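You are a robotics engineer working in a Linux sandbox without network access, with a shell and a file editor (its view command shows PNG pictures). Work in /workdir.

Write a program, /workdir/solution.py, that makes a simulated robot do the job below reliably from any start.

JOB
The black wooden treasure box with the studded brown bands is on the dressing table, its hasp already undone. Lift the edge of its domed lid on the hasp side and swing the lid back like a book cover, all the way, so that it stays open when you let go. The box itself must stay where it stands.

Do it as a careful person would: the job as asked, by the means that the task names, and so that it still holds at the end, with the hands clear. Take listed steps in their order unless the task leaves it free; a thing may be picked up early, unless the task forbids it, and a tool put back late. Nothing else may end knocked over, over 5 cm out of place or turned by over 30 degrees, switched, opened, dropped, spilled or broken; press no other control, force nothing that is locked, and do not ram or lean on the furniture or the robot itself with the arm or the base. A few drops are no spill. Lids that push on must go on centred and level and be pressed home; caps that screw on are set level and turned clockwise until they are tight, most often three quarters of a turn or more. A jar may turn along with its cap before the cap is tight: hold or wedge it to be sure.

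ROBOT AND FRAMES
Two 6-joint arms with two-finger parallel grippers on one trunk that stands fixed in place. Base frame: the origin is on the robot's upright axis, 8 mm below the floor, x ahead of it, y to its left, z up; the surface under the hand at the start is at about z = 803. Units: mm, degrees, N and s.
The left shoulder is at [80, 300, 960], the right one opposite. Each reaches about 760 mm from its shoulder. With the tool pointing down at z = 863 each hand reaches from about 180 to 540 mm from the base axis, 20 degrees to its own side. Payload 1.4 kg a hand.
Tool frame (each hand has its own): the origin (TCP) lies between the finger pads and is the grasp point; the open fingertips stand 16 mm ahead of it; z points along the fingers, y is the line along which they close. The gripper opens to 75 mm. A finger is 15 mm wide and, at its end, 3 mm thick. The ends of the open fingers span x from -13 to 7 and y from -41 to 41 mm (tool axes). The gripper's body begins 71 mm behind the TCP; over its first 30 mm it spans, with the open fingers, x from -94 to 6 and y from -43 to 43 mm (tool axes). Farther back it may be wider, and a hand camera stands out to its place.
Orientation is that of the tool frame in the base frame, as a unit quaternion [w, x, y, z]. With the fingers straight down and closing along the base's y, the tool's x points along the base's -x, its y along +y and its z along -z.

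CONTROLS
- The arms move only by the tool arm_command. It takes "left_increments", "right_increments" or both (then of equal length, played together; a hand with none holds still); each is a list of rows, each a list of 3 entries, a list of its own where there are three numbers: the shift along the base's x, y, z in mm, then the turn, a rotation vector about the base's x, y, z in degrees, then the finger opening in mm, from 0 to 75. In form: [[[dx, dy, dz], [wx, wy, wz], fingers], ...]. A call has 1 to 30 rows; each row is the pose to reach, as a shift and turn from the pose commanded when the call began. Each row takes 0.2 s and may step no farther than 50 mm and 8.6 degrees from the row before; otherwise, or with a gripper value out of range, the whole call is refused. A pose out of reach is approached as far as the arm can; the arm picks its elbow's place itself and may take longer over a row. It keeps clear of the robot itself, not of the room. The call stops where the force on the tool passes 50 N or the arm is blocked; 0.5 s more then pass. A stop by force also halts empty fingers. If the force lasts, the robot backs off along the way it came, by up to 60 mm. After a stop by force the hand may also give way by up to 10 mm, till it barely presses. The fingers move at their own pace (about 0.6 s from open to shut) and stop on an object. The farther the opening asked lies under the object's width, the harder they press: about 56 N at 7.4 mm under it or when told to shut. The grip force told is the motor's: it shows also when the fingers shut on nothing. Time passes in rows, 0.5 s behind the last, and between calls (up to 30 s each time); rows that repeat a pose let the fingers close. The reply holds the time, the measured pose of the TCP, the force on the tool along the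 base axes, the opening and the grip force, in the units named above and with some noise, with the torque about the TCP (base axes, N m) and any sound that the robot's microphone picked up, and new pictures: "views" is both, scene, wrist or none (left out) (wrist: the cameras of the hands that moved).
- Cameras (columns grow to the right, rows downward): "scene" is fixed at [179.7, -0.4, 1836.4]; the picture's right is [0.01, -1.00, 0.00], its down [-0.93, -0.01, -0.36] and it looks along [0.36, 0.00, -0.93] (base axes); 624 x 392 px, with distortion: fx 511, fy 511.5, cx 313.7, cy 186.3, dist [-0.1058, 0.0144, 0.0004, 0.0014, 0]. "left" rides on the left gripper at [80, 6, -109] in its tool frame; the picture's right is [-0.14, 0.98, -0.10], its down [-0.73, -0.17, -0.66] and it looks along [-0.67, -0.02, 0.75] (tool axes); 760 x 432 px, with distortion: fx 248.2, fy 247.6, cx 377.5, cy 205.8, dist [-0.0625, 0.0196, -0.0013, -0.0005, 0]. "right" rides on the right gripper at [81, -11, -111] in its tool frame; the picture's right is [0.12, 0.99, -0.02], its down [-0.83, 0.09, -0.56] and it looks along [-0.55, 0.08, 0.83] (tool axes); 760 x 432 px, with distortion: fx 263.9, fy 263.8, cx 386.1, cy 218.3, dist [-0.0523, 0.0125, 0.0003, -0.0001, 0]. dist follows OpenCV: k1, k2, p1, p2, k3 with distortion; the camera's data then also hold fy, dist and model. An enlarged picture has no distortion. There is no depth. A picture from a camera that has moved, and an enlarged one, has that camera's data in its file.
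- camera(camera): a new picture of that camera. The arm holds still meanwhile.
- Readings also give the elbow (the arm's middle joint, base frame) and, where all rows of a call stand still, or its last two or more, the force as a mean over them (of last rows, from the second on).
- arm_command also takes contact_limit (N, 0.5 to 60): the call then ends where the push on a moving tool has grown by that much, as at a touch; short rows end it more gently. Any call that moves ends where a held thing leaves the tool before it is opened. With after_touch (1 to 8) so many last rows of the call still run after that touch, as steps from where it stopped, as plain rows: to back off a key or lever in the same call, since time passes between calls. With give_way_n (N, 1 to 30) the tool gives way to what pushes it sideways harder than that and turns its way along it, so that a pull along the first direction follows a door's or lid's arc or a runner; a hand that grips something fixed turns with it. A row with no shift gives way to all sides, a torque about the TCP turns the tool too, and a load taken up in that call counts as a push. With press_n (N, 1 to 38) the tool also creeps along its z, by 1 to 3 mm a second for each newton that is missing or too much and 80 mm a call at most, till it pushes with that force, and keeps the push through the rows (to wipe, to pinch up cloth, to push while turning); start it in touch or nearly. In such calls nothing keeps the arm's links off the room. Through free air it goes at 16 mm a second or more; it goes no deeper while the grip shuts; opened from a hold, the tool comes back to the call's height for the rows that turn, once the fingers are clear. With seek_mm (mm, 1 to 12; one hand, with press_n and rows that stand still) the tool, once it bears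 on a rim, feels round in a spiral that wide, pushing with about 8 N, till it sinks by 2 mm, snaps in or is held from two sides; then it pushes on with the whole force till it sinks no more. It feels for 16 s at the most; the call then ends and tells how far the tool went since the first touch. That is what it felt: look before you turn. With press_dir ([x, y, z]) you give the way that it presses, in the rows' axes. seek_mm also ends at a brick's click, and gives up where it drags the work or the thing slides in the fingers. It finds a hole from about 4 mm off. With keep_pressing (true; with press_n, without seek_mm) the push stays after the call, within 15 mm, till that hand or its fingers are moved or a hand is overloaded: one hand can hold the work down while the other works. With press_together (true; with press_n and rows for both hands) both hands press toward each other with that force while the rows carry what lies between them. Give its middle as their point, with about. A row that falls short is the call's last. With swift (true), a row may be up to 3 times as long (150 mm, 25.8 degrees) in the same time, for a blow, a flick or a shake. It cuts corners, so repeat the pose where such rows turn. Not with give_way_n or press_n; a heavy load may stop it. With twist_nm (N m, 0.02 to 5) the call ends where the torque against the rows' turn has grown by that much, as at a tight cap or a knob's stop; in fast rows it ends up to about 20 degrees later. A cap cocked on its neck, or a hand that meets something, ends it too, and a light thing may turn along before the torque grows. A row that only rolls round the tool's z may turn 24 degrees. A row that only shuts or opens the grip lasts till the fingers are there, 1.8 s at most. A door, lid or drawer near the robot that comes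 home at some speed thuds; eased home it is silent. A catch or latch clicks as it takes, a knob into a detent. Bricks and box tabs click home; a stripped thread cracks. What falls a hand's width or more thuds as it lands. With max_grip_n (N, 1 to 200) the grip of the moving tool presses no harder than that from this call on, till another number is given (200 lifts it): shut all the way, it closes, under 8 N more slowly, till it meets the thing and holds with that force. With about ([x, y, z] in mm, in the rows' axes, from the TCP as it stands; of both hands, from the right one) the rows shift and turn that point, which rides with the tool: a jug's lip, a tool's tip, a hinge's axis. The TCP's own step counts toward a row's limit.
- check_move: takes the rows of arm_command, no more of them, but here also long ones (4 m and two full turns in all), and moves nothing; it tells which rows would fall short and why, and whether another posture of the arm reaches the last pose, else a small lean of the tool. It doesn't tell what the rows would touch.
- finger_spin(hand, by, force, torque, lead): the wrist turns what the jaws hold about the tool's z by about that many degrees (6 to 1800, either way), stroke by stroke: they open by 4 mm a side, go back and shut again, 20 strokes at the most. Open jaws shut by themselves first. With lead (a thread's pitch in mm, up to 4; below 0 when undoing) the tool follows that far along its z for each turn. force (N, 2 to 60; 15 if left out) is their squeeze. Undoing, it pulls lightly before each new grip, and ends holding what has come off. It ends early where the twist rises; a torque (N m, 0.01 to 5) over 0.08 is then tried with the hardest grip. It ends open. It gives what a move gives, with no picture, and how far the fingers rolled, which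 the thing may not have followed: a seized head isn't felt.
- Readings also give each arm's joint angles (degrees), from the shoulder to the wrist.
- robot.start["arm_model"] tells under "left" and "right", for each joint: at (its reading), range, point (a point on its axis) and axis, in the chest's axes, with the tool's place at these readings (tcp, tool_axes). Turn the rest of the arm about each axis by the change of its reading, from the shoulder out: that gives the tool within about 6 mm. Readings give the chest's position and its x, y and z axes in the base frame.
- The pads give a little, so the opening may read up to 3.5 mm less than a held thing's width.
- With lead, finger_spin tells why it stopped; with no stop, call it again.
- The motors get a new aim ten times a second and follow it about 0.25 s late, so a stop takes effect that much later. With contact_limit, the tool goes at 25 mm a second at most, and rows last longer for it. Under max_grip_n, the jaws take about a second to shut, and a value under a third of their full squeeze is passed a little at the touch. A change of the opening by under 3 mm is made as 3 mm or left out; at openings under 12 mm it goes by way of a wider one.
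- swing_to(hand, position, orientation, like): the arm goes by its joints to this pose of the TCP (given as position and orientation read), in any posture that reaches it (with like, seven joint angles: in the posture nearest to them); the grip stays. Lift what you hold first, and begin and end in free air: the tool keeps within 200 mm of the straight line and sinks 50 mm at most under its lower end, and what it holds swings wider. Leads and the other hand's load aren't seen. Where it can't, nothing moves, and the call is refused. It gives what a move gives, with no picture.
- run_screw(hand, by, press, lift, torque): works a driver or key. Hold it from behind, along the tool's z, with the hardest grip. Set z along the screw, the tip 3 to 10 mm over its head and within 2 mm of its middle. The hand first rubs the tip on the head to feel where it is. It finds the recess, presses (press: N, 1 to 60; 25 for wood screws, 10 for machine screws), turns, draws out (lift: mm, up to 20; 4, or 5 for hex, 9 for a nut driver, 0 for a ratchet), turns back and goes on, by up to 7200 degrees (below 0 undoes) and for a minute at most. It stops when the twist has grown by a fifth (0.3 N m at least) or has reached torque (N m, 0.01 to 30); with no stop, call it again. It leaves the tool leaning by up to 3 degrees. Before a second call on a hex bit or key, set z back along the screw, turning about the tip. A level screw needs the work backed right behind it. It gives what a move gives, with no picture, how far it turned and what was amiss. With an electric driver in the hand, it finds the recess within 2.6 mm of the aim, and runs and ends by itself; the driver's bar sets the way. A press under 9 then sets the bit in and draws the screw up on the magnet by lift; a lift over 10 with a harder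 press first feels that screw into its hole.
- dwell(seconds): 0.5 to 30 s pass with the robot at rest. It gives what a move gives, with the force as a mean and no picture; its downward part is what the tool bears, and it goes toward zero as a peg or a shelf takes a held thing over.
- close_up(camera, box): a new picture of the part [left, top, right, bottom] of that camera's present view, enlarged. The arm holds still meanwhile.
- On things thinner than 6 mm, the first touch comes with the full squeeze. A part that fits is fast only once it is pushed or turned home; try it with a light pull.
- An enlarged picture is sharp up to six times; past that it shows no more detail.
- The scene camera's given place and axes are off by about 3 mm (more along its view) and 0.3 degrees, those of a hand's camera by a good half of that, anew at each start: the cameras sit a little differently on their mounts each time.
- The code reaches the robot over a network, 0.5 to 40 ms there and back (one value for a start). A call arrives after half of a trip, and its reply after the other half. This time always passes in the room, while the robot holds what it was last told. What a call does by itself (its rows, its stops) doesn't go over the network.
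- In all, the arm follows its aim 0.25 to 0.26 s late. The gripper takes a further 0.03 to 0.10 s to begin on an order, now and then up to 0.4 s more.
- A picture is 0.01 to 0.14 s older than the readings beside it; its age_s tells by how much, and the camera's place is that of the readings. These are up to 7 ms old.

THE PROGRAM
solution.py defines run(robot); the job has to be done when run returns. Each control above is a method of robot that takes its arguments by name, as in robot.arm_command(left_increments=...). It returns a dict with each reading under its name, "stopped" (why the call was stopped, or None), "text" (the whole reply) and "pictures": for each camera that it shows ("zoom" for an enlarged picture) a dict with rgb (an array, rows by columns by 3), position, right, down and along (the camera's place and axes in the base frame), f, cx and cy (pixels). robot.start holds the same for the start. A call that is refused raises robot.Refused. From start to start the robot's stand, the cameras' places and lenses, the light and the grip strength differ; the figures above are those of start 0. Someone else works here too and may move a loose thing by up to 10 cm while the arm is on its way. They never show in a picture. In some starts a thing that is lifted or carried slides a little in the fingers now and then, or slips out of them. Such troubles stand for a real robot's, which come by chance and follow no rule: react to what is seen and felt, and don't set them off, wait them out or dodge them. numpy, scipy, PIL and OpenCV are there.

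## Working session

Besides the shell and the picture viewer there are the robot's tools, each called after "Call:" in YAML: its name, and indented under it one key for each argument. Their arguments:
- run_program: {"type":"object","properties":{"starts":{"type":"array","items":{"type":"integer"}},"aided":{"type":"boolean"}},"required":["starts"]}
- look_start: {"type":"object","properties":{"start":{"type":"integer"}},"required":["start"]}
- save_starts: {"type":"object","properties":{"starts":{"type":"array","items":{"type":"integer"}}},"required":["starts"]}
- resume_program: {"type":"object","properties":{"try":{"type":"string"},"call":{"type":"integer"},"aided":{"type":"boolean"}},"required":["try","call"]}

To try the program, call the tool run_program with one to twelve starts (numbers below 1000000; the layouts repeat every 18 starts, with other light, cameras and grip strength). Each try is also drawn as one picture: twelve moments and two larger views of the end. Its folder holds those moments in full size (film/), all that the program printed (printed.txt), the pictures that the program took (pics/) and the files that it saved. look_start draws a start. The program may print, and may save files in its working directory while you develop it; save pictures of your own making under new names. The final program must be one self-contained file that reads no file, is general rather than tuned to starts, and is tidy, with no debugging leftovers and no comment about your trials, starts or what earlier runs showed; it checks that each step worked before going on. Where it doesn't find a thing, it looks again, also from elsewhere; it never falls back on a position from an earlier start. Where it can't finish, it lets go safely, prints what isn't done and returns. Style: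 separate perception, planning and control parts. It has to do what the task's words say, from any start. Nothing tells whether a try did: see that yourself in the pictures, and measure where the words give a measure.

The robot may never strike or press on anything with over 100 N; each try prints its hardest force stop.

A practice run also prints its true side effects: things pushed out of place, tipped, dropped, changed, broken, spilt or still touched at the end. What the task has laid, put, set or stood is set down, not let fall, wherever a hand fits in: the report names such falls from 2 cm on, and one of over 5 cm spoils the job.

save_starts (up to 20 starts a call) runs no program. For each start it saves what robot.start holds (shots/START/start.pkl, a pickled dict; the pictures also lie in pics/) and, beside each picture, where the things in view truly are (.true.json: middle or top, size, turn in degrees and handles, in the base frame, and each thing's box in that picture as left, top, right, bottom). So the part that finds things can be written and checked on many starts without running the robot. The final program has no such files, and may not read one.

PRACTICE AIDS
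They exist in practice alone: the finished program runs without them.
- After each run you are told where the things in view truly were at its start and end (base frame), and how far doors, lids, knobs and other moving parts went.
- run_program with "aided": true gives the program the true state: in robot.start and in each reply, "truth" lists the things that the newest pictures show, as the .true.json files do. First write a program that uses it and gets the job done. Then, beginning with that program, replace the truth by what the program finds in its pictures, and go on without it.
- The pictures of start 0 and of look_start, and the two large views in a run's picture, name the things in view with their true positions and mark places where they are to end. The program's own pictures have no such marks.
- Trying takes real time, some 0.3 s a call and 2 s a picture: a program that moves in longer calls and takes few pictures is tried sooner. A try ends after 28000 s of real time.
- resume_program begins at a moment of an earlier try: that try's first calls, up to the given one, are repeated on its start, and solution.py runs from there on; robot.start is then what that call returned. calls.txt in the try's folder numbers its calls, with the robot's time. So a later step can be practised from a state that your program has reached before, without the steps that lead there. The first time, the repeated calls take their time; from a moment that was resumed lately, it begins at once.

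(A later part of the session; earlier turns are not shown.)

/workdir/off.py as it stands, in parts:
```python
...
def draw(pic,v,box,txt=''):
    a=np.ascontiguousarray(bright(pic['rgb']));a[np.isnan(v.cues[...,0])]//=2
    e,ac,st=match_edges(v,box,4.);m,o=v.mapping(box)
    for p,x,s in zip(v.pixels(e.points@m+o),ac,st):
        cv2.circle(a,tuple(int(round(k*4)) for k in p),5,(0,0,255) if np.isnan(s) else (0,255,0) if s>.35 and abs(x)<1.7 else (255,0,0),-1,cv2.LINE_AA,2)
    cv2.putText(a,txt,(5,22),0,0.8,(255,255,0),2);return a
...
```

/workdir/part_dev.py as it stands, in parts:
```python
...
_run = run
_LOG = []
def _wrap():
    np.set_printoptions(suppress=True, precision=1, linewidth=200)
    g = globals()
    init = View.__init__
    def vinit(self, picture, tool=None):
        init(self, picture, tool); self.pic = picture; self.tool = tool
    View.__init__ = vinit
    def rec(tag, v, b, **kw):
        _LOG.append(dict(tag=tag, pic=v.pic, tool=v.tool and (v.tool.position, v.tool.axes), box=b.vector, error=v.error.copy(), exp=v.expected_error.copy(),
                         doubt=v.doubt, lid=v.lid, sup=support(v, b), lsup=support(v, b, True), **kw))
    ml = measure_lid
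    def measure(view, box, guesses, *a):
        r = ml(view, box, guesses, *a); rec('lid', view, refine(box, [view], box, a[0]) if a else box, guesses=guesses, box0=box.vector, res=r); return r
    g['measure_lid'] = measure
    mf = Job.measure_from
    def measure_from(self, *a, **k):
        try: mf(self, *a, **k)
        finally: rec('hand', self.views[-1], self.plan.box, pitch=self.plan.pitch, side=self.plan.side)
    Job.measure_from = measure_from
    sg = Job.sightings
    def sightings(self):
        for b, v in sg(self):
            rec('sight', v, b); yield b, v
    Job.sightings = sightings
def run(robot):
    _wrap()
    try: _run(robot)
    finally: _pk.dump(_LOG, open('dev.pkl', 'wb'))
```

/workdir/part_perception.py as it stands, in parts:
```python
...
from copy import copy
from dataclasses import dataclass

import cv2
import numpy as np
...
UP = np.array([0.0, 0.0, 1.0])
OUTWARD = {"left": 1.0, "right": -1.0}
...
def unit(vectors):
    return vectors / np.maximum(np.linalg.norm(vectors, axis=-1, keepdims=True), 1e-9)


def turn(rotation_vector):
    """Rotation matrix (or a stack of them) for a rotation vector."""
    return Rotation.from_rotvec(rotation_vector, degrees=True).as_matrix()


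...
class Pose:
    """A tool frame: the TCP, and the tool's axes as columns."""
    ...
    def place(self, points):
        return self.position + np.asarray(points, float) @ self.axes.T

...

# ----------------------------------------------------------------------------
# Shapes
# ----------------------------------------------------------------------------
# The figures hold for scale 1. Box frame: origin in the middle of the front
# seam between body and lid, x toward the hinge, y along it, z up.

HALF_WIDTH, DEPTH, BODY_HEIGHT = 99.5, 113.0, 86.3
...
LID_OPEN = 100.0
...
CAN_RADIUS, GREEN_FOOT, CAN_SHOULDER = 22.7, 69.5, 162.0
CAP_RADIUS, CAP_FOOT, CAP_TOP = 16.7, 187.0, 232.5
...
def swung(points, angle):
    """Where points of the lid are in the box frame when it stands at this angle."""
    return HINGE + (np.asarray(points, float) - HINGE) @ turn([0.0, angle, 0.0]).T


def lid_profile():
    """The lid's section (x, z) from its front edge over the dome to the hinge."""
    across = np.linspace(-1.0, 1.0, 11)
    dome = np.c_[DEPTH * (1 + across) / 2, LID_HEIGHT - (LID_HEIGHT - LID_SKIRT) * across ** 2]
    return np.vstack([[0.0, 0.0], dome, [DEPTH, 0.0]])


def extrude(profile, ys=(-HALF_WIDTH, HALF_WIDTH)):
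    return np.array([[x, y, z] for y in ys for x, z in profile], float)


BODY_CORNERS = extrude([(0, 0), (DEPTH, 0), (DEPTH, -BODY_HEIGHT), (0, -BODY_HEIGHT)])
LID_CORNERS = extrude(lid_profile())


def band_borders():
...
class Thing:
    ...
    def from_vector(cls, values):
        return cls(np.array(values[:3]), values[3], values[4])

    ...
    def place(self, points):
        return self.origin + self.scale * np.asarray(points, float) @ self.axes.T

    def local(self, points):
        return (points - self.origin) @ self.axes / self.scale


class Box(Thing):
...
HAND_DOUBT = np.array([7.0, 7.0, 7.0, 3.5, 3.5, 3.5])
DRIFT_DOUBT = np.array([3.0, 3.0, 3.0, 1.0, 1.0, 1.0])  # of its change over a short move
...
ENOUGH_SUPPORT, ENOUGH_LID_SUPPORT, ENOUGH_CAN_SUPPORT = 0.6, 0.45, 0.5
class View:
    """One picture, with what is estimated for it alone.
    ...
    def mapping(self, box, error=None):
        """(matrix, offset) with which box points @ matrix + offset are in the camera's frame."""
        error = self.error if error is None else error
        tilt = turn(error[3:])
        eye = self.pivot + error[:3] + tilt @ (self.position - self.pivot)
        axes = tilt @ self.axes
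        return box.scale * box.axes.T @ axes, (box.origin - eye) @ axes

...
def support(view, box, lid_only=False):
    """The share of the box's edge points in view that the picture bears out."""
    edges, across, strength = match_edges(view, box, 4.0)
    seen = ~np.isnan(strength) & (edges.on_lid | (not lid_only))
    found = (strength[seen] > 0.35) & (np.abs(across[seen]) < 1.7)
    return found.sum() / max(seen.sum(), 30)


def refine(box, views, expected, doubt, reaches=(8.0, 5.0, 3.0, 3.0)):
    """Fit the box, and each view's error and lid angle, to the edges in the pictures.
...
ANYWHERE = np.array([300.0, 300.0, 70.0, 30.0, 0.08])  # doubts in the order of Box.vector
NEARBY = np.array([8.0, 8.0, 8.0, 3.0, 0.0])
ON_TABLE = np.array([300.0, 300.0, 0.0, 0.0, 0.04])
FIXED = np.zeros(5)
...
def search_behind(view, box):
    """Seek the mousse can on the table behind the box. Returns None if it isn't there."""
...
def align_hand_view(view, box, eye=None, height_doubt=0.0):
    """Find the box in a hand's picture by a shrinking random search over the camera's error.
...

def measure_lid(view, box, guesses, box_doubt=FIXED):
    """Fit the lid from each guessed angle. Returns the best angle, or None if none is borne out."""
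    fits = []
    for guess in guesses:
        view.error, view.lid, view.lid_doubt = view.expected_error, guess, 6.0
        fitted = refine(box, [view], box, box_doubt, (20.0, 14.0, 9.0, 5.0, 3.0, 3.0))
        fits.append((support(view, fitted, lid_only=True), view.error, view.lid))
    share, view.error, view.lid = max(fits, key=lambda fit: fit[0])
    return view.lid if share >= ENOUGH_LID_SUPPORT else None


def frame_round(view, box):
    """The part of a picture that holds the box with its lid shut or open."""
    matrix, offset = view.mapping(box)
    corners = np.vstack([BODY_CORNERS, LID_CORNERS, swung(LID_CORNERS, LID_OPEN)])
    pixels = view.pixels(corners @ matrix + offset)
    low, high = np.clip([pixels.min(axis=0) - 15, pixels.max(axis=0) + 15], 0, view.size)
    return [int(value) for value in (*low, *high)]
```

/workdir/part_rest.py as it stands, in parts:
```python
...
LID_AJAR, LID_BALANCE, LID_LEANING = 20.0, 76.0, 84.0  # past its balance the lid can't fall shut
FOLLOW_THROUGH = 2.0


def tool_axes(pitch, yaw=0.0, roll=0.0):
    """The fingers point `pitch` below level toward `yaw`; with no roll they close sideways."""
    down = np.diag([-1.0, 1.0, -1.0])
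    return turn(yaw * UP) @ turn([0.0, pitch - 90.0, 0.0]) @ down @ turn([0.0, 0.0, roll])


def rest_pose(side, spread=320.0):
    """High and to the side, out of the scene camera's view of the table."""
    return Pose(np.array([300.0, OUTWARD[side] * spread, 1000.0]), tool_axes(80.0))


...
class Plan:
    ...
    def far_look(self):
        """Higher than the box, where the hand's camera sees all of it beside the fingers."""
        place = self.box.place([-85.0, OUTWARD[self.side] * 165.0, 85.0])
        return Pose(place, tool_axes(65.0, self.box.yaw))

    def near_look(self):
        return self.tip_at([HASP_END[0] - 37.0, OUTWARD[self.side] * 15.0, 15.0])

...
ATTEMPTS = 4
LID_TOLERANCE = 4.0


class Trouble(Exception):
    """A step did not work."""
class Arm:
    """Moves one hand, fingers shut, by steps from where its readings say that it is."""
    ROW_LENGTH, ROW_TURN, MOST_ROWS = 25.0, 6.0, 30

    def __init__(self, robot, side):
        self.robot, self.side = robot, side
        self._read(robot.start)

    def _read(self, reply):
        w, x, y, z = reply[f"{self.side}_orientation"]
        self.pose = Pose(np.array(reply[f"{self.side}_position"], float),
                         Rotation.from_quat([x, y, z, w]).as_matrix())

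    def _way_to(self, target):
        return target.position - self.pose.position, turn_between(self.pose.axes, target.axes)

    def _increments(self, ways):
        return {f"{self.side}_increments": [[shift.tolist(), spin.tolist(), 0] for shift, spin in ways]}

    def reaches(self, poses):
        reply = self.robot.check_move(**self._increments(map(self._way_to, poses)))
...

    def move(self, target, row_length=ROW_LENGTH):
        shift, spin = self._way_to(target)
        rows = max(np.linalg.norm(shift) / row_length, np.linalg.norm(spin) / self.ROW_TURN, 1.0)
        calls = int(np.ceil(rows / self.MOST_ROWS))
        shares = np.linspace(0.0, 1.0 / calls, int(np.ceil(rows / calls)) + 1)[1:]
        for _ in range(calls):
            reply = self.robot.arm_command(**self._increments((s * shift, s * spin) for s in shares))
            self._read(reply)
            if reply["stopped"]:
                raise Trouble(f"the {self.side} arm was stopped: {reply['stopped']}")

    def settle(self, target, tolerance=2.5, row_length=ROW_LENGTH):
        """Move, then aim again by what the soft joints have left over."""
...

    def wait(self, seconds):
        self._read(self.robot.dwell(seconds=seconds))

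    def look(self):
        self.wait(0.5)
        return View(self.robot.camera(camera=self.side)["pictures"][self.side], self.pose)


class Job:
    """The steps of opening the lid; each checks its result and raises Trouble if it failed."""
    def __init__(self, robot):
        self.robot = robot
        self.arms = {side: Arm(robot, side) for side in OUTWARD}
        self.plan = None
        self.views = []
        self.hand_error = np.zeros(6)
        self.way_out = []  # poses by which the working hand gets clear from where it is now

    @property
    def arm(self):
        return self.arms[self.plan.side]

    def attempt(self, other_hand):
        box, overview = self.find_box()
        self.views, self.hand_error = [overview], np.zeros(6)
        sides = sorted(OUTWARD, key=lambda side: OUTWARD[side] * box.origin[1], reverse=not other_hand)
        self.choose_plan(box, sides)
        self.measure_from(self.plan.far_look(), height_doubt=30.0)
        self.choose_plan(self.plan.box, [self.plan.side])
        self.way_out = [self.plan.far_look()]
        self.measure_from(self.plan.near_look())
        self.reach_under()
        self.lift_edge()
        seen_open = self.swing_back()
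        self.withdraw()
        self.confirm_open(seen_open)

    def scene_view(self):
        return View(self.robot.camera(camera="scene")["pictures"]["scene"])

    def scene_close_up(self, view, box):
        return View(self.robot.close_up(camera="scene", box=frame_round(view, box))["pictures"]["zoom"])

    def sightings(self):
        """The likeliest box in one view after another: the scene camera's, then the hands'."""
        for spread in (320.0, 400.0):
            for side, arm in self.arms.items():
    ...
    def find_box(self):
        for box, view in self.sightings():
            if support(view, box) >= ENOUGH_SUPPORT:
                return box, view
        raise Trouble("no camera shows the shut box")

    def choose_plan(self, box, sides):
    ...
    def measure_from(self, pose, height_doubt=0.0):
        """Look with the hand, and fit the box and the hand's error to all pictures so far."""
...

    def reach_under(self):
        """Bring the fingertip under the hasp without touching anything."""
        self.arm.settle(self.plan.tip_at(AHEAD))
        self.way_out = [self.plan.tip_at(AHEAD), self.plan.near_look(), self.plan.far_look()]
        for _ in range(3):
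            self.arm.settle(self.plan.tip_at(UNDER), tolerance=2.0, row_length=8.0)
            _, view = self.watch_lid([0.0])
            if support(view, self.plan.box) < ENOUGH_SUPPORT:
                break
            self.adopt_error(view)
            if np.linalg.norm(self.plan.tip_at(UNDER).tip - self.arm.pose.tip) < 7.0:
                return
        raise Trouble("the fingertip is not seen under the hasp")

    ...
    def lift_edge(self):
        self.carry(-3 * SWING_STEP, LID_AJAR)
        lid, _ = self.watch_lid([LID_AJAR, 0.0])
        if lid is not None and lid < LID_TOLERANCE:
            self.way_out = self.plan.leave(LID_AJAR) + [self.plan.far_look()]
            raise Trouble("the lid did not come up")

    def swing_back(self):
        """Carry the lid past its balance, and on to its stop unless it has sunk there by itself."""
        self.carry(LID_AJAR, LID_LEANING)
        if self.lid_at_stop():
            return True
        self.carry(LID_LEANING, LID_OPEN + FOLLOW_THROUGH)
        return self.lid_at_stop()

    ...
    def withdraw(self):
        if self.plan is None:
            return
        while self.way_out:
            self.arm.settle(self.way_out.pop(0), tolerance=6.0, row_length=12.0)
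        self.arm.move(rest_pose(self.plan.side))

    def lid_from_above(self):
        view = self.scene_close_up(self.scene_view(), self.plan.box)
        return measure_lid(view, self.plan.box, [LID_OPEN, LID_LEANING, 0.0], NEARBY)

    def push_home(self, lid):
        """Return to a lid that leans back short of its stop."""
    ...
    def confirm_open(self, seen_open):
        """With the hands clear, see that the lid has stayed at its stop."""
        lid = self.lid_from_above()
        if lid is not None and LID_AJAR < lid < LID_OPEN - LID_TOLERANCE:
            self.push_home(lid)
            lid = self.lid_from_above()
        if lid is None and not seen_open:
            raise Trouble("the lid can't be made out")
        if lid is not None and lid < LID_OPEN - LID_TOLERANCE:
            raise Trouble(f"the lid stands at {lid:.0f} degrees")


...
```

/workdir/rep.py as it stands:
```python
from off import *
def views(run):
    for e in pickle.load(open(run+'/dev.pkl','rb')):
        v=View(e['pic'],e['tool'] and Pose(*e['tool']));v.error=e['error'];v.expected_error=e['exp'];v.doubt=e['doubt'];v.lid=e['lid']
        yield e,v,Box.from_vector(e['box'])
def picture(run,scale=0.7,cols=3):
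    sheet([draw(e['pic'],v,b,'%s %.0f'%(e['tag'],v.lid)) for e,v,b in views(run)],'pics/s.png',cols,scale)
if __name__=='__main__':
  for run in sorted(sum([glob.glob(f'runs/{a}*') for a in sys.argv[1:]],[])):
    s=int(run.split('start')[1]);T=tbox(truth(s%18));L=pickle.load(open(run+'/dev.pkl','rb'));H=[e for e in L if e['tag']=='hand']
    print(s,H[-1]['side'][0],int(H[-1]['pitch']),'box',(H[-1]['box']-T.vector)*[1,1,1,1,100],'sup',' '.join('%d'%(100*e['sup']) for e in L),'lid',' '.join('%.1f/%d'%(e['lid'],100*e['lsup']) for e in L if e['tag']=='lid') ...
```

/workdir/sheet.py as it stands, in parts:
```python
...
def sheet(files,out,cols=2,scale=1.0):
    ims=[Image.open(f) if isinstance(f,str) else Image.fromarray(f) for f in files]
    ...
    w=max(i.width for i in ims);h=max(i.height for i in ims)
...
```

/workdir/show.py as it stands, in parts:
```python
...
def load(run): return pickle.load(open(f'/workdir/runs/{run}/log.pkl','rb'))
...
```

View /workdir/pics/s.png

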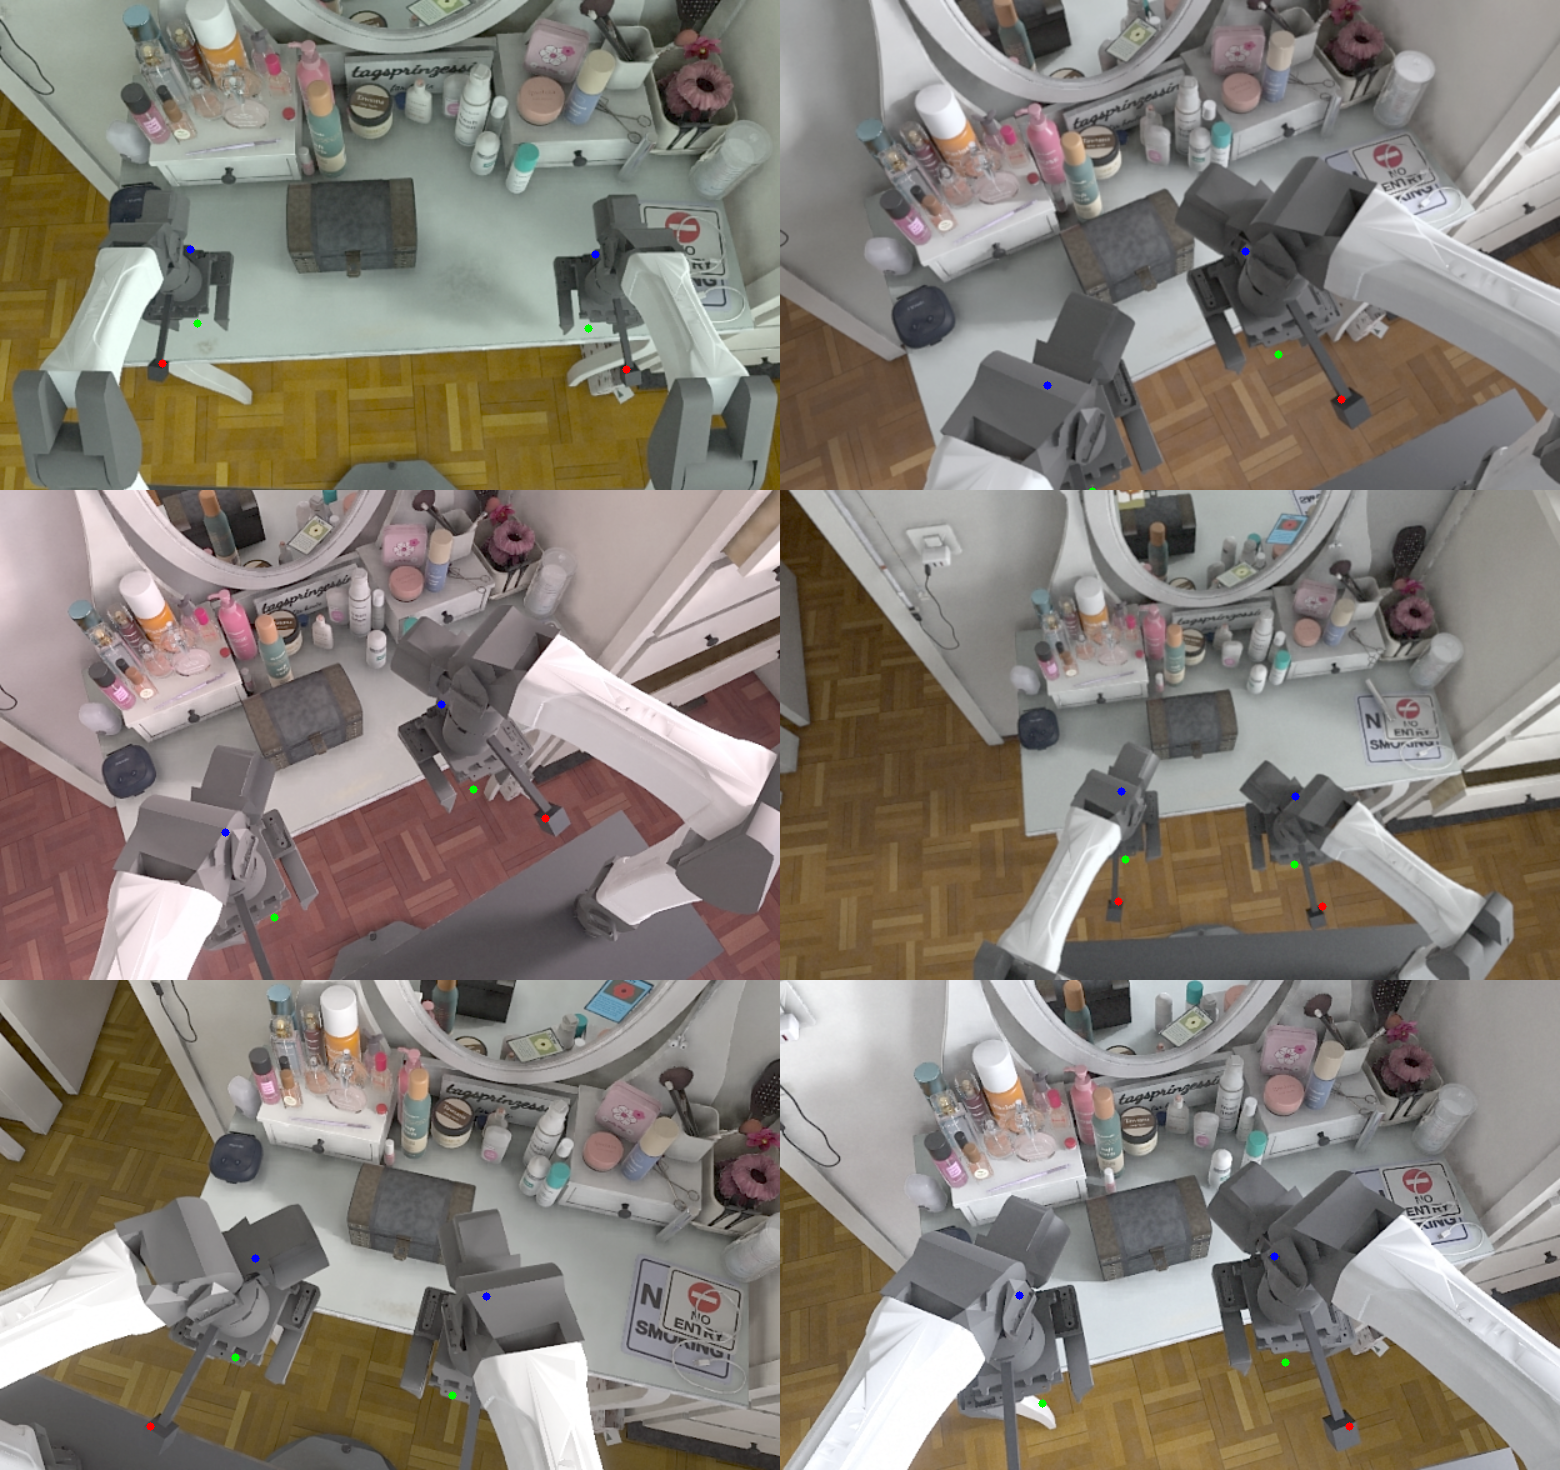

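```bash
cd /workdir && cat > lid1.py <<'E'
from rep import *
ims=[]
for r in ('009_start112','009_start118'):
    L=[x for x in views('runs/'+r)]
    for e,v,b in [x for x in L if x[0]['tag']=='lid' and not x[0]['tool']][:1]:
        ims.append(draw(e['pic'],v,b,'%.0f %.2f'%(v.lid,e['lsup'])));print(b.vector-e['box0'],v.error,L[0][1].error)
        b0=Box.from_vector(e['box0']);v.error=np.zeros(6);v.lid=100.;v.lid_doubt=6;b=refine(b0,[v],b0,np.array([8,8,0,3,0.]),(9,6,4,3))
        ims.append(draw(e['pic'],v,b,'%.0f %.2f'%(v.lid,support(v,b,True))));print(b.vector-e['box0'],v.error)
sheet(ims,'pics/s.png',2,1)
E
python3 lid1.py
```

```text
[ 3.3 -3.5 -3.3  1.5  0. ] [-0.8  0.9  1.3 -0.   0.5  0. ] [-0.  -0.  -0.2  0.5 -0.3 -0. ]
[1.2 0.2 0.  1.2 0. ] [-0.3 -0.   0.7  0.4 -0.4 -0. ]
[-3.7 -2.2 -9.5  0.2  0. ] [ 0.9  0.5  3.7 -0.   0.8 -0. ] [ 0.  -0.  -0.3  0.2 -0.8 -0. ]
[5.5 1.4 0.  0.1 0. ] [-1.4 -0.4  2.9  0.3 -0.7  0. ]
```

View /workdir/pics/s.png

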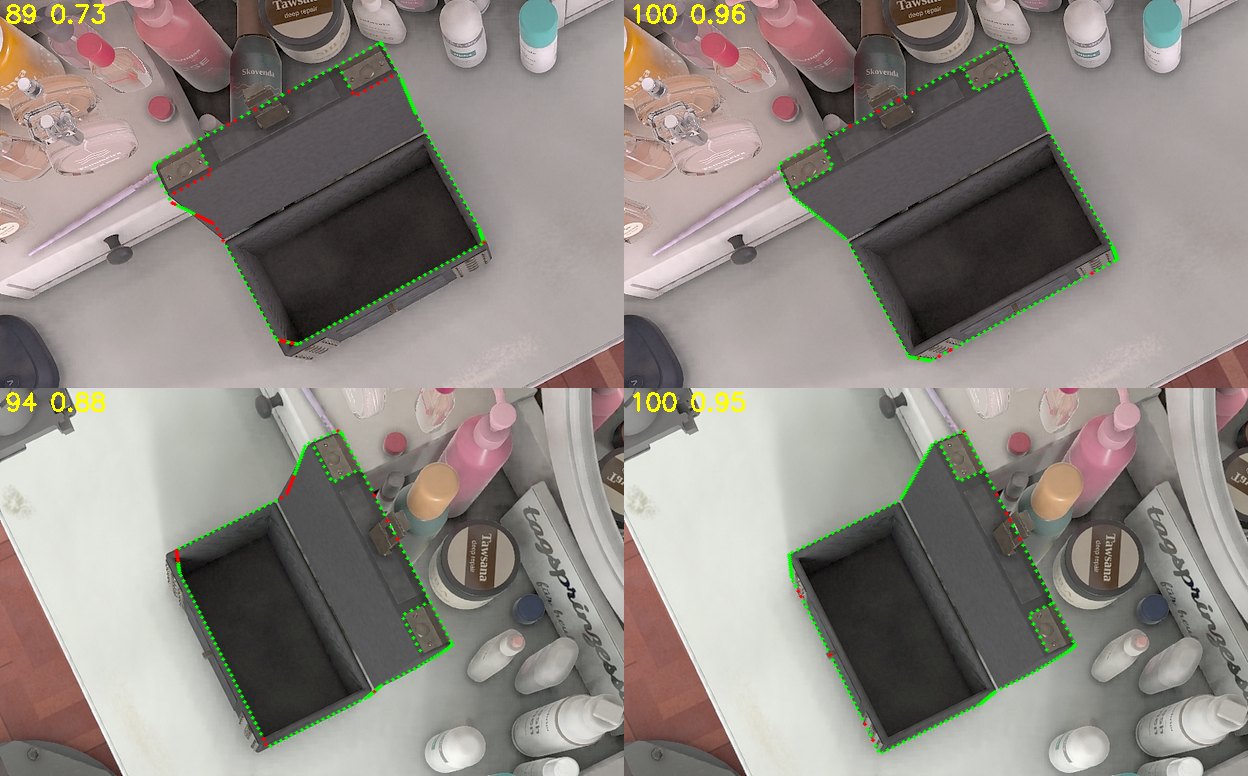

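```bash
cd /workdir && python3 - <<'E'
s=open('part_perception.py').read()
a=s.index('def measure_lid');b=s.index('def frame_round')
s=s[:a]+'''def measure_lid(view, box, guesses, box_doubt=FIXED):
    """Fit the lid from each guessed angle. Returns the best angle, or None if none is borne out."""
    fits = []
    for guess, coarse in product(guesses, ((20.0, 14.0), ())):
        view.error, view.lid, view.lid_doubt = view.expected_error, guess, 6.0
        fitted = refine(box, [view], box, box_doubt, coarse + (9.0, 5.0, 3.0, 3.0))
        fits.append((support(view, fitted, lid_only=True), support(view, fitted), view.error, view.lid))
    share, _, view.error, view.lid = max(fits, key=lambda fit: fit[0] + fit[1])
    return view.lid if share >= ENOUGH_LID_SUPPORT else None


'''+s[b:]
s=s.replace('from dataclasses import dataclass\n','from dataclasses import dataclass\nfrom itertools import product\n')
s=s.replace('NEARBY = np.array([8.0, 8.0, 8.0, 3.0, 0.0])','NEARBY = np.array([8.0, 8.0, 0.0, 3.0, 0.0])')
s=s.replace('''    """The part of a picture that holds the box with its lid shut or open."""
    matrix, offset = view.mapping(box)
    corners = np.vstack([BODY_CORNERS, LID_CORNERS, swung(LID_CORNERS, LID_OPEN)])
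''','''    """The part of a picture that holds the box, the open lid and what stands right behind it."""
    matrix, offset = view.mapping(box)
    corners = np.vstack([BODY_CORNERS, LID_CORNERS, extrude([(LID_REACH + 50.0, 150.0)])])
''')
s=s.replace('''LID_CORNERS = extrude(lid_profile())
''','''LID_CORNERS = extrude(lid_profile())
LID_REACH = swung(LID_CORNERS, LID_OPEN)[:, 0].max()
''')
open('part_perception.py','w').write(s)

s=open('part_rest.py').read()
s=s.replace('''

# ----------------------------------------------------------------------------
# Control
''','''

def room_for_lid(box, can):
    """The gap between the open lid and the can; below zero the lid would push it."""
    x, y, _ = box.local(can.origin)
    return box.scale * max(x - LID_REACH, abs(y) - HALF_WIDTH) - can.scale * CAN_RADIUS


@dataclass
class CanPlan:
    """One hand's poses for taking the can by its cap and setting it back by `shift`.

    `error` is the shift and turn from the hand's readings to where it truly is.
    """
    can: Can
    shift: np.ndarray
    side: str
    pitch: float
    error: np.ndarray

    def hold(self, offset=0.0):
        """The hand in line with the arm, its jaws level round the cap, moved by `offset`."""
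        cap = self.can.place(CAP_GRIP * UP)
        ahead = unit((cap - SHOULDER * [1.0, OUTWARD[self.side], 1.0]) * [1.0, 1.0, 0.0])
        levelling = turn(-(self.error[3:] @ ahead) * ahead)
        axes = levelling @ tool_axes(self.pitch, np.degrees(np.arctan2(ahead[1], ahead[0])))
        return Pose(cap + offset - self.error[:3], axes)

    def short_of(self, offset=0.0):
        return self.hold(offset - 65.0 * self.hold().axes[:, 2])

    def carry(self):
        return [self.hold(offset) for offset in (CAN_LIFT * UP, CAN_LIFT * UP + self.shift, self.shift)]

    def route(self):
        return [self.short_of(), self.hold()] + self.carry()


# ----------------------------------------------------------------------------
# Control
''')
s=s.replace('''FOLLOW_THROUGH = 2.0
''','''FOLLOW_THROUGH = 2.0

SHOULDER = np.array([80.0, 300.0, 960.0])
CAN_PITCHES = (28.0, 24.0, 21.0, 18.0)  # any flatter, the hand's camera would touch the shut lid
CAP_GRIP, CAN_LIFT = 215.0, 8.0
LEAST_ROOM, AMPLE_ROOM = -1.0, 10.0  # between the open lid and the can
MOST_CAN_SHIFT = 38.0
''')
s=s.replace('''LID_TOLERANCE = 4.0
''','''LID_TOLERANCE = 4.0
FINGERS_OPEN, CAP_SQUEEZE = 75.0, 20.0
''')
s=s.replace('''    """Moves one hand, fingers shut, by steps from where its readings say that it is."""''','''    """Moves one hand by steps from where its readings say that it is.

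    The fingers go to the opening `fingers` with the next move; `opening` is their reading.
    """''')
s=s.replace('''        self.robot, self.side = robot, side
''','''        self.robot, self.side, self.fingers = robot, side, 0.0
''')
s=s.replace('''                         Rotation.from_quat([x, y, z, w]).as_matrix())
''','''                         Rotation.from_quat([x, y, z, w]).as_matrix())
        self.opening = reply[f"{self.side}_opening"]

    def _command(self, rows, **options):
        reply = self.robot.arm_command(**{f"{self.side}_increments": rows}, **options)
        self._read(reply)
        if reply["stopped"]:
            raise Trouble(f"the {self.side} arm was stopped: {reply['stopped']}")
''')
a=s.index('    def _increments');b=s.index('    def move(self')
s=s[:a]+'''    def _row(self, shift, spin):
        return [shift.tolist(), spin.tolist(), self.fingers]

    def reaches(self, poses):
        rows = [self._row(*self._way_to(pose)) for pose in poses]
        return "fall short" not in self.robot.check_move(**{f"{self.side}_increments": rows})["text"]

'''+s[b:]
s=s.replace('''            reply = self.robot.arm_command(**self._increments((s * shift, s * spin) for s in shares))
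            self._read(reply)
            if reply["stopped"]:
                raise Trouble(f"the {self.side} arm was stopped: {reply['stopped']}")
''','''            self._command([self._row(share * shift, share * spin) for share in shares])
''')
s=s.replace('''    def wait(self, seconds):''','''    def work_fingers(self, opening):
        """Open or shut the fingers slowly, with the hand at rest."""
        self.fingers = opening
        steps = np.linspace(self.opening, opening, 13)[1:].tolist() + [opening] * 4
        self._command([[[0, 0, 0], [0, 0, 0], step] for step in steps], max_grip_n=CAP_SQUEEZE)

    def wait(self, seconds):''')
s=s.replace('''        return View(self.robot.camera(camera=self.side)["pictures"][self.side], self.pose)''','''        return View(self.robot.camera(camera=self.side)["pictures"][self.side], self.pose, self.opening)''')
a=s.index('    def attempt(self');b=s.index('    def scene_view')
s=s[:a]+'''    def attempt(self, other_hand):
        lid = self.lid_from_above() if self.plan else None
        seen_open = False
        if lid is None or lid < LID_AJAR:
            self.survey(other_hand)
            self.make_room(other_hand)
            self.reach_under()
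            self.lift_edge()
            seen_open = self.swing_back()
            self.withdraw()
        elif lid < LID_OPEN - LID_TOLERANCE:
            self.push_home(lid)
        self.confirm_open(seen_open)

    def survey(self, other_hand):
        """Find the box, choose the hand, and measure the box with that hand's camera too."""
        box, overview = self.find_box()
        self.views, self.hand_error = [overview], np.zeros(6)
        sides = sorted(OUTWARD, key=lambda side: OUTWARD[side] * box.origin[1], reverse=not other_hand)
        self.choose_plan(box, sides)
        self.measure_from(self.plan.far_look(), height_doubt=30.0)
        self.choose_plan(self.plan.box, [self.plan.side])

'''+s[b:]
s=s.replace('''    def reach_under(self):
        """Bring the fingertip under the hasp without touching anything."""
''','''    def make_room(self, other_hand):
        """If the lid would knock against the tall can behind the box, set the can back a little."""
        for _ in range(3):
            box = self.plan.box
            can = search_behind(self.views[0], box)
            if can is None or room_for_lid(box, can) >= LEAST_ROOM:
                return
            self.can_home = self.can_home or can
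            allowed = MOST_CAN_SHIFT - np.linalg.norm(can.origin - self.can_home.origin)
            length = min(AMPLE_ROOM - room_for_lid(box, can), allowed)
            if length < 5.0:
                return
            self.set_back(self.choose_can_plan(can, length * box.axes[:, 0]))
            self.withdraw()
            self.survey(other_hand)

    def choose_can_plan(self, can, shift):
        for pitch in CAN_PITCHES:
            plan = CanPlan(can, shift, self.plan.side, pitch, self.hand_error)
            if self.arm.reaches(plan.route()):
                return plan
        raise Trouble("the can that stands in the lid's way is out of reach")

    def sight_can(self, plan, doubt):
        """Correct the plan by where the hand's camera shows the can."""
        view = self.arm.look()
        view.expected_error, view.doubt = plan.error, doubt
        align_hand_view(view, plan.can)
        refine(plan.can, [view], plan.can, FIXED)
        if support(view, plan.can) < ENOUGH_CAN_SUPPORT:
            raise Trouble("the hand's camera doesn't show the can where it was")
        plan.error = view.error

    def reach_round_cap(self, plan):
        self.arm.fingers = FINGERS_OPEN
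        self.way_out = [self.plan.far_look()]
        self.arm.settle(plan.short_of(15.0 * UP), tolerance=8.0)
        self.sight_can(plan, HAND_DOUBT)
        self.arm.settle(plan.short_of())
        self.way_out.insert(0, plan.short_of())
        for _ in range(3):
            self.arm.settle(plan.hold(), tolerance=2.0, row_length=8.0)
            self.sight_can(plan, DRIFT_DOUBT)
            miss = (plan.hold().position - self.arm.pose.position) @ self.arm.pose.axes
            if (np.abs(miss) < [6.0, 3.0, 6.0]).all():
                return
        raise Trouble("the can's cap is not seen between the fingers")

    def set_back(self, plan):
        self.reach_round_cap(plan)
        try:
            self.arm.work_fingers(0.0)
            for pose in plan.carry():
                if abs(self.arm.opening - 2 * CAP_RADIUS * plan.can.scale) > 8.0:
                    raise Trouble("the fingers don't hold the can's cap")
                self.arm.settle(pose, tolerance=2.0, row_length=3.0)
        finally:
            self.arm.work_fingers(FINGERS_OPEN)
        self.way_out[0] = plan.short_of(plan.shift)

    def reach_under(self):
        """Bring the fingertip under the hasp without touching anything."""
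        self.way_out = [self.plan.far_look()]
        self.measure_from(self.plan.near_look())
''')
s=s.replace('''        self.arm.move(rest_pose(self.plan.side))

    def lid_from_above(self):
        view = self.scene_close_up(self.scene_view(), self.plan.box)
''','''        self.arm.fingers = 0.0
        self.arm.move(rest_pose(self.plan.side))

    def lid_from_above(self):
        view = self.scene_close_up(self.scene_view(), self.plan.box)
''')
s=s.replace('''        lid = self.lid_from_above()
        if lid is not None and LID_AJAR < lid < LID_OPEN - LID_TOLERANCE:
            self.push_home(lid)
            lid = self.lid_from_above()
''','''        lid = self.lid_from_above()
''')
s=s.replace('''        self.hand_error = np.zeros(6)
        self.way_out''','''        self.hand_error = np.zeros(6)
        self.can_home = None
        self.way_out''')
open('part_rest.py','w').write(s)

s=open('part_dev.py').read()
s=s.replace('''def vinit(self, picture, tool=None):
        init(self, picture, tool); self.pic = picture; self.tool = tool''','''def vinit(self, picture, tool=None, opening=0.0):
        init(self, picture, tool, opening); self.pic = picture; self.tool = tool; self.opening = opening''')
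s=s.replace("doubt=v.doubt, lid","doubt=v.doubt, opening=v.opening, can=isinstance(b, Can), lid")
s=s.replace('''    sg = Job.sightings
''','''    sb = search_behind
    def behind(view, box):
        c = sb(view, box)
        if c: rec('behind', view, c, room=room_for_lid(box, c)); print('can', c.origin, 'room %.1f' % room_for_lid(box, c))
        else: print('no can')
        return c
    g['search_behind'] = behind
    sc = Job.sight_can
    lk = Arm.look
    def look(self):
        self.last_view = lk(self); return self.last_view
    Arm.look = look
    def sight_can(self, plan, doubt):
        try: sc(self, plan, doubt)
        finally: rec('cap', self.arm.last_view, plan.can, pitch=plan.pitch)
    Job.sight_can = sight_can
    cm = Arm._command
    def command(self, rows, **k):
        try: cm(self, rows, **k)
        finally: _MOVES.append((self.side, rows[-1], self.pose.position, self.pose.axes, self.opening, self.text))
    Arm._command = command
    rd = Arm._read
    def read(self, reply):
        rd(self, reply); self.text = reply.get('text')
    Arm._read = read
    sg = Job.sightings
''')
s=s.replace("_LOG = []","_LOG = []\n_MOVES = []").replace("finally: _pk.dump(_LOG, open('dev.pkl', 'wb'))","finally: _pk.dump(_LOG, open('dev.pkl', 'wb')); _pk.dump(_MOVES, open('moves.pkl', 'wb'))")
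open('part_dev.py','w').write(s)
s=open('rep.py').read()
s=s.replace("e['tool'] and Pose(*e['tool']))","e['tool'] and Pose(*e['tool']),e.get('opening',0))").replace("yield e,v,Box.from_vector","yield e,v,(Can if e.get('can') else Box).from_vector")
open('rep.py','w').write(s)
E
cat part_perception.py part_rest.py part_dev.py > solution.py && python3 -c "import solution" && cat > lid2.py <<'E'
from rep import *
for run in sorted(glob.glob('runs/00[89]_*')):
    out=[]
    for e,v,b in views(run):
        if e['tag']=='lid':
            t=time.time();r=measure_lid(v,Box.from_vector(e['box0']),e['guesses'],*([] if e['tool'] else [NEARBY]));out.append('%s%s(%.1fs)'%('' if e['tool'] else 'S',r and round(r,1),time.time()-t))
    print(run,*out)
E
python3 lid2.py
```

```text
Traceback (most recent call last):
  File "/workdir/lid2.py", line 6, in <module>
    t=time.time();r=measure_lid(v,Box.from_vector(e['box0']),e['guesses'],*([] if e['tool'] else [NEARBY]));out.append('%s%s(%.1fs)'%('' if e['tool'] else 'S',r and round(r,1),time.time()-t))
                                                  ~^^^^^^^^
KeyError: 'box0'
```

Call:
run_program:
  starts: [114]

```text
start 114: the program ran to its end; ended at 129 s after 103 calls; force stops 0; side effects: none; picture: runs/011_start114/film.png
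truly, at the start (base frame, mm): treasure box lid middle [588.0, -77.0, 816.0], turned to -0.0 degrees (shut 0.0, open 100.0); treasure box hasp middle [509.0, -71.0, 811.0], turned to 100.0 degrees (shut 0.0, open 100.0); treasure box middle [583.0, -77.0, 755.0], turned -94.0 degrees; green mousse can cap middle [700.0, -77.0, 914.0], turned -82.0 degrees; roll-on cap middle [660.0, -271.0, 793.0], turned -82.0 degrees; dry shampoo can cap middle [643.0, -338.0, 806.0], turned -139.0 degrees
truly, at the end (base frame, mm): treasure box lid middle [671.0, -82.0, 847.0], turned to 100.0 degrees (shut 0.0, open 100.0); dry shampoo can cap middle [643.0, -338.0, 806.0], turned -139.0 degrees; charging cable plug middle [429.0, -581.0, 718.0], turned 101.0 degrees; roll-on cap middle [660.0, -271.0, 793.0], turned -82.0 degrees; no smoking sign middle [503.0, -554.0, 715.0], turned -99.0 degrees; dry shampoo can middle [643.0, -338.0, 755.0], turned -139.0 degrees; speaker power button middle [648.0, 272.0, 752.0], slid to -0.0 (shut 0.0, open 1.0); speaker play button middle [648.0, 245.0, 752.0], slid to -0.0 (shut 0.0, open 1.0); white charging cable middle [463.0, -602.0, 718.0]; setting spray cap middle [713.0, -432.0, 915.0], turned -136.0 degrees; roll-on deodorant middle [660.0, -271.0, 758.0], turned -82.0 degrees; mascara cap middle [570.0, -547.0, 725.0], turned -63.0 degrees
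truly, parts that move: treasure box lid turns from 0 (shut) to 100 (open) degrees: -0 at the start, -0 to 100 on the way, 100 at the end; treasure box hasp turns from 0 (shut) to 100 (open) degrees: 100 at the start, 100 to 100 on the way, 100 at the end; speaker power button slides from 0 (shut) to 1 (open) mm: -0 at the start, -0 to -0 on the way, -0 at the end; speaker play button slides from 0 (shut) to 1 (open) mm: -0 at the start, -0 to -0 on the way, -0 at the end; wide table drawer slides from 0 (shut) to 264 (open) mm: -0 at the start, -0 to -0 on the way, -0 at the end; deodorant spray button slides from 0 (shut) to 3 (open) mm: -0 at the start, -0 to -0 on the way, -0 at the end; lotion pump slides from 0 (shut) to 8 (open) mm: -0 at the start, -0 to -0 on the way, -0 at the end; peach perfume bottle spray button slides from 0 (shut) to 4 (open) mm: -0 at the start, -0 to -0 on the way, -0 at the end
can [693.3 -78.8 722.3] room -17.6
can [717.3 -84.5 722.1] room 7.7
The lid is open all the way and the hands are clear.
```

```bash
cd /workdir && sed -i 's/00\[89\]_/009_/' lid2.py && python3 lid2.py; python3 rep.py 011; cat > mv.py <<'E'
from rep import *
run=sys.argv[1];M=pickle.load(open(run+'/moves.pkl','rb'))
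for e,v,b in views(run):
    if e['tag']=='cap': print('cap',e['pitch'],e['error'],'%.2f'%e['sup'],b.place([0,0,215]))
for side,row,p,R,o,t in M:
    if o>5:
        f=[l for l in t.split('\n') if l.startswith(side+'_contact') or l.startswith(side+'_finger')]
        print(np.array(row[0]),np.array(row[1]),'->',p,'pitch %.1f'%np.degrees(np.arcsin(-R[2,2])),o,*[x.split(':')[1] for x in f],[l for l in t.split('\n') if not l.startswith(('left','right','chest','time'))])
picture(run,0.66)
E
python3 mv.py runs/011_start114
```

```text
runs/009_start111 0.1(0.1s) 19.7(0.2s) 102.2(0.3s) S99.9(0.3s)
runs/009_start112 0.1(0.1s) 20.6(0.2s) 100.2(0.3s) S99.7(0.3s) S99.6(0.3s)
runs/009_start114 -0.1(0.1s) 20.1(0.2s) 99.8(0.3s) S99.6(0.3s)
runs/009_start115 0.4(0.1s) 20.3(0.2s) 98.1(0.3s) S100.0(0.3s)
runs/009_start116 0.1(0.1s) 20.4(0.2s) 100.1(0.3s) S98.7(0.3s)
runs/009_start118 0.2(0.1s) 20.7(0.2s) 100.0(0.3s) S100.0(0.3s) S100.0(0.3s)
runs/009_start119 0.1(0.1s) 19.4(0.2s) 101.2(0.3s) S99.8(0.3s)
runs/009_start120 -0.0(0.1s) 20.5(0.2s) 100.8(0.3s) S99.3(0.3s)
runs/009_start121 0.0(0.1s) 19.8(0.2s) 98.3(0.3s) S99.9(0.3s)
runs/009_start123 0.3(0.1s) 22.2(0.2s) 99.8(0.3s) S99.8(0.3s)
114 r 14 box [-7.9  1.1  9.2  0.4 -1. ] sup 94 95 98 100 92 94 95 96 96 100 99 97 93 lid -0.0/100 20.8/96 98.8/98 99.3/84 d [-1 -6  2] [ 1 -5 -5] [-1 -3 -5] [-2 -5  2] [ 3 -5  0] [ 2 -2 -1] [ 1 -3 -3] [-3  6 -4]
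cap 28.0 [ 0.6 -5.5 -5.2 -0.6  3.3  0.5] 1.00 [693.3 -78.8 922.4]
cap 28.0 [-0.6 -3.4 -5.3 -0.2  2.6  0.4] 0.93 [693.3 -78.8 922.4]
[206.5 138.8  82.6] [  2.6 -37.   22.7] -> [641.1 -94.7 966.9] pitch 28.1 74.8  [-9.7, -3.8, -0.8]  0.1 []
[-2.5  2.2 -9. ] [1.6 0.4 1.2] -> [641.4 -89.  965.2] pitch 27.0 74.8  [2.9, 1.7, 1.6]  0.0 []
[-2.8 -3.5 -7.1] [ 0.   1.  -0.7] -> [637.8 -91.4 954.8] pitch 28.1 74.8  [-5.2, -0.4, -0.4]  0.1 []
[ 0.8 -1.1  3.3] [-0.  -0.1 -0.3] -> [636.6 -91.4 953.8] pitch 28.5 74.8  [1.5, 0.4, 0.4]  0.1 []
[ 2.  -1.1  4.3] [ 0.1 -0.5 -0.1] -> [638.1 -92.5 956.9] pitch 28.3 74.8  [-8.3, -3.5, -1.3]  0.2 []
[ 54.6  19.1 -29.3] [ 0.1 -0.3  0. ] -> [693.7 -73.5 933.3] pitch 27.4 74.8  [-9.7, -3.2, -0.9]  0.0 []
[-1.   0.1 -5.7] [-0.2  0.5 -0. ] -> [693.7 -71.9 932.4] pitch 27.2 74.8  [7.4, 3.3, 2.1]  0.1 []
[-1.  -1.5 -4.8] [-0.3  0.8 -0.1] -> [693.  -74.1 927.9] pitch 27.9 74.8  [-1.4, -0.7, 0.6]  0.0 []
[0 0 0] [0 0 0] -> [692.  -74.4 925. ] pitch 28.4 30.4  [-4.2, -1.4, 1.2]  15.3 []
[ 1.9 -1.  10.6] [-0.  -0.5  0.1] -> [692.1 -75.7 926.4] pitch 29.1 30.2  [7.3, 3.3, 0.1]  16.0 []
[1.8 0.3 9.2] [ 0.2 -1.1  0.1] -> [692.  -76.1 926.7] pitch 29.2 30.2  [-2.8, -0.7, -1.8]  16.2 []
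[1.9 0.7 8.9] [ 0.4 -1.2  0.2] -> [692.8 -76.7 927.5] pitch 29.1 30.2  [-6.4, -1.6, -2.7]  16.3 []
[1.1 1.3 8.1] [ 0.4 -1.  -0. ] -> [694.4 -74.9 930.8] pitch 28.1 30.2  [10.5, 4.1, -0.2]  16.1 []
[-0.5 -0.5  4.8] [ 0.2 -0.1 -0.3] -> [693.  -74.8 930.5] pitch 28.5 30.2  [-2.9, -1.1, -2.7]  16.2 []
[28.4 -2.4  5.1] [ 0.2 -0.5 -0.2] -> [723.4 -77.8 955.8] pitch 26.4 30.2  [8.1, 3.2, 1.0]  16.0 []
[ -2.    0.6 -20.2] [-0.6  1.5  0.3] -> [720.  -77.1 932.2] pitch 28.4 30.2  [-1.5, -0.5, -1.0]  15.9 []
[ 1.4 -0.1  3.4] [ 0.1 -0.4  0.1] -> [721.2 -75.8 935.8] pitch 27.9 30.2  [4.8, 1.7, -0.4]  16.3 []
[ 0.2 -1.4 -8.2] [-0.   0.1 -0.1] -> [722.5 -78.  929.4] pitch 27.9 30.2  [-11.7, -3.8, -2.8]  15.8 []
[-1.1  0.8 -1.8] [-0.1  0.1 -0.1] -> [723.4 -77.  925.9] pitch 27.4 30.2  [-8.3, -2.4, -1.0]  15.5 []
[-2.  -0.2  1.7] [-0.2  0.5 -0.1] -> [723.  -79.3 926.5] pitch 27.8 30.2  [0.2, 0.8, -1.2]  15.7 []
[-1.6  2.1  1.1] [-0.1  0.2  0.3] -> [720.3 -78.4 926.6] pitch 28.4 30.2  [-10.2, -1.9, -1.9]  15.3 []
[1.1 1.2 1. ] [ 0.1 -0.4  0.2] -> [720.9 -77.2 927.3] pitch 28.2 30.2  [10.3, 3.1, -1.1]  15.9 []
[0 0 0] [0 0 0] -> [723.3 -76.1 931.7] pitch 27.1 75.0  [-0.8, -0.3, -1.9]  0.1 []
[-56.  -20.2  26.5] [-0.   0.9  0. ] -> [668.6 -95.4 957.8] pitch 28.0 75.0  [10.1, 2.7, 0.9]  0.1 []
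[-231.2 -129.7  -74. ] [ -4.5  36.9 -22.9] -> [ 438.5 -223.   890.5] pitch 64.1 75.0  [5.2, 2.3, 0.9]  0.1 []
[-1.1 -2.1 -6.7] [-0.3  0.9 -0.7] -> [ 437.4 -225.   889.1] pitch 64.3 75.0  [-0.9, -0.3, 1.1]  0.0 []
[-137.4  -95.   110.9] [ 0.3 15.7  4. ] -> [ 297.5 -321.4  993.1] pitch 81.6 42.0  [-3.4, 1.6, -3.7]  0.1 []
[2.5 1.4 6.9] [ 0.4 -1.6  0.2] -> [ 299.5 -320.7  999.9] pitch 79.9 21.0  [-2.8, 1.7, -4.2]  0.0 []
```

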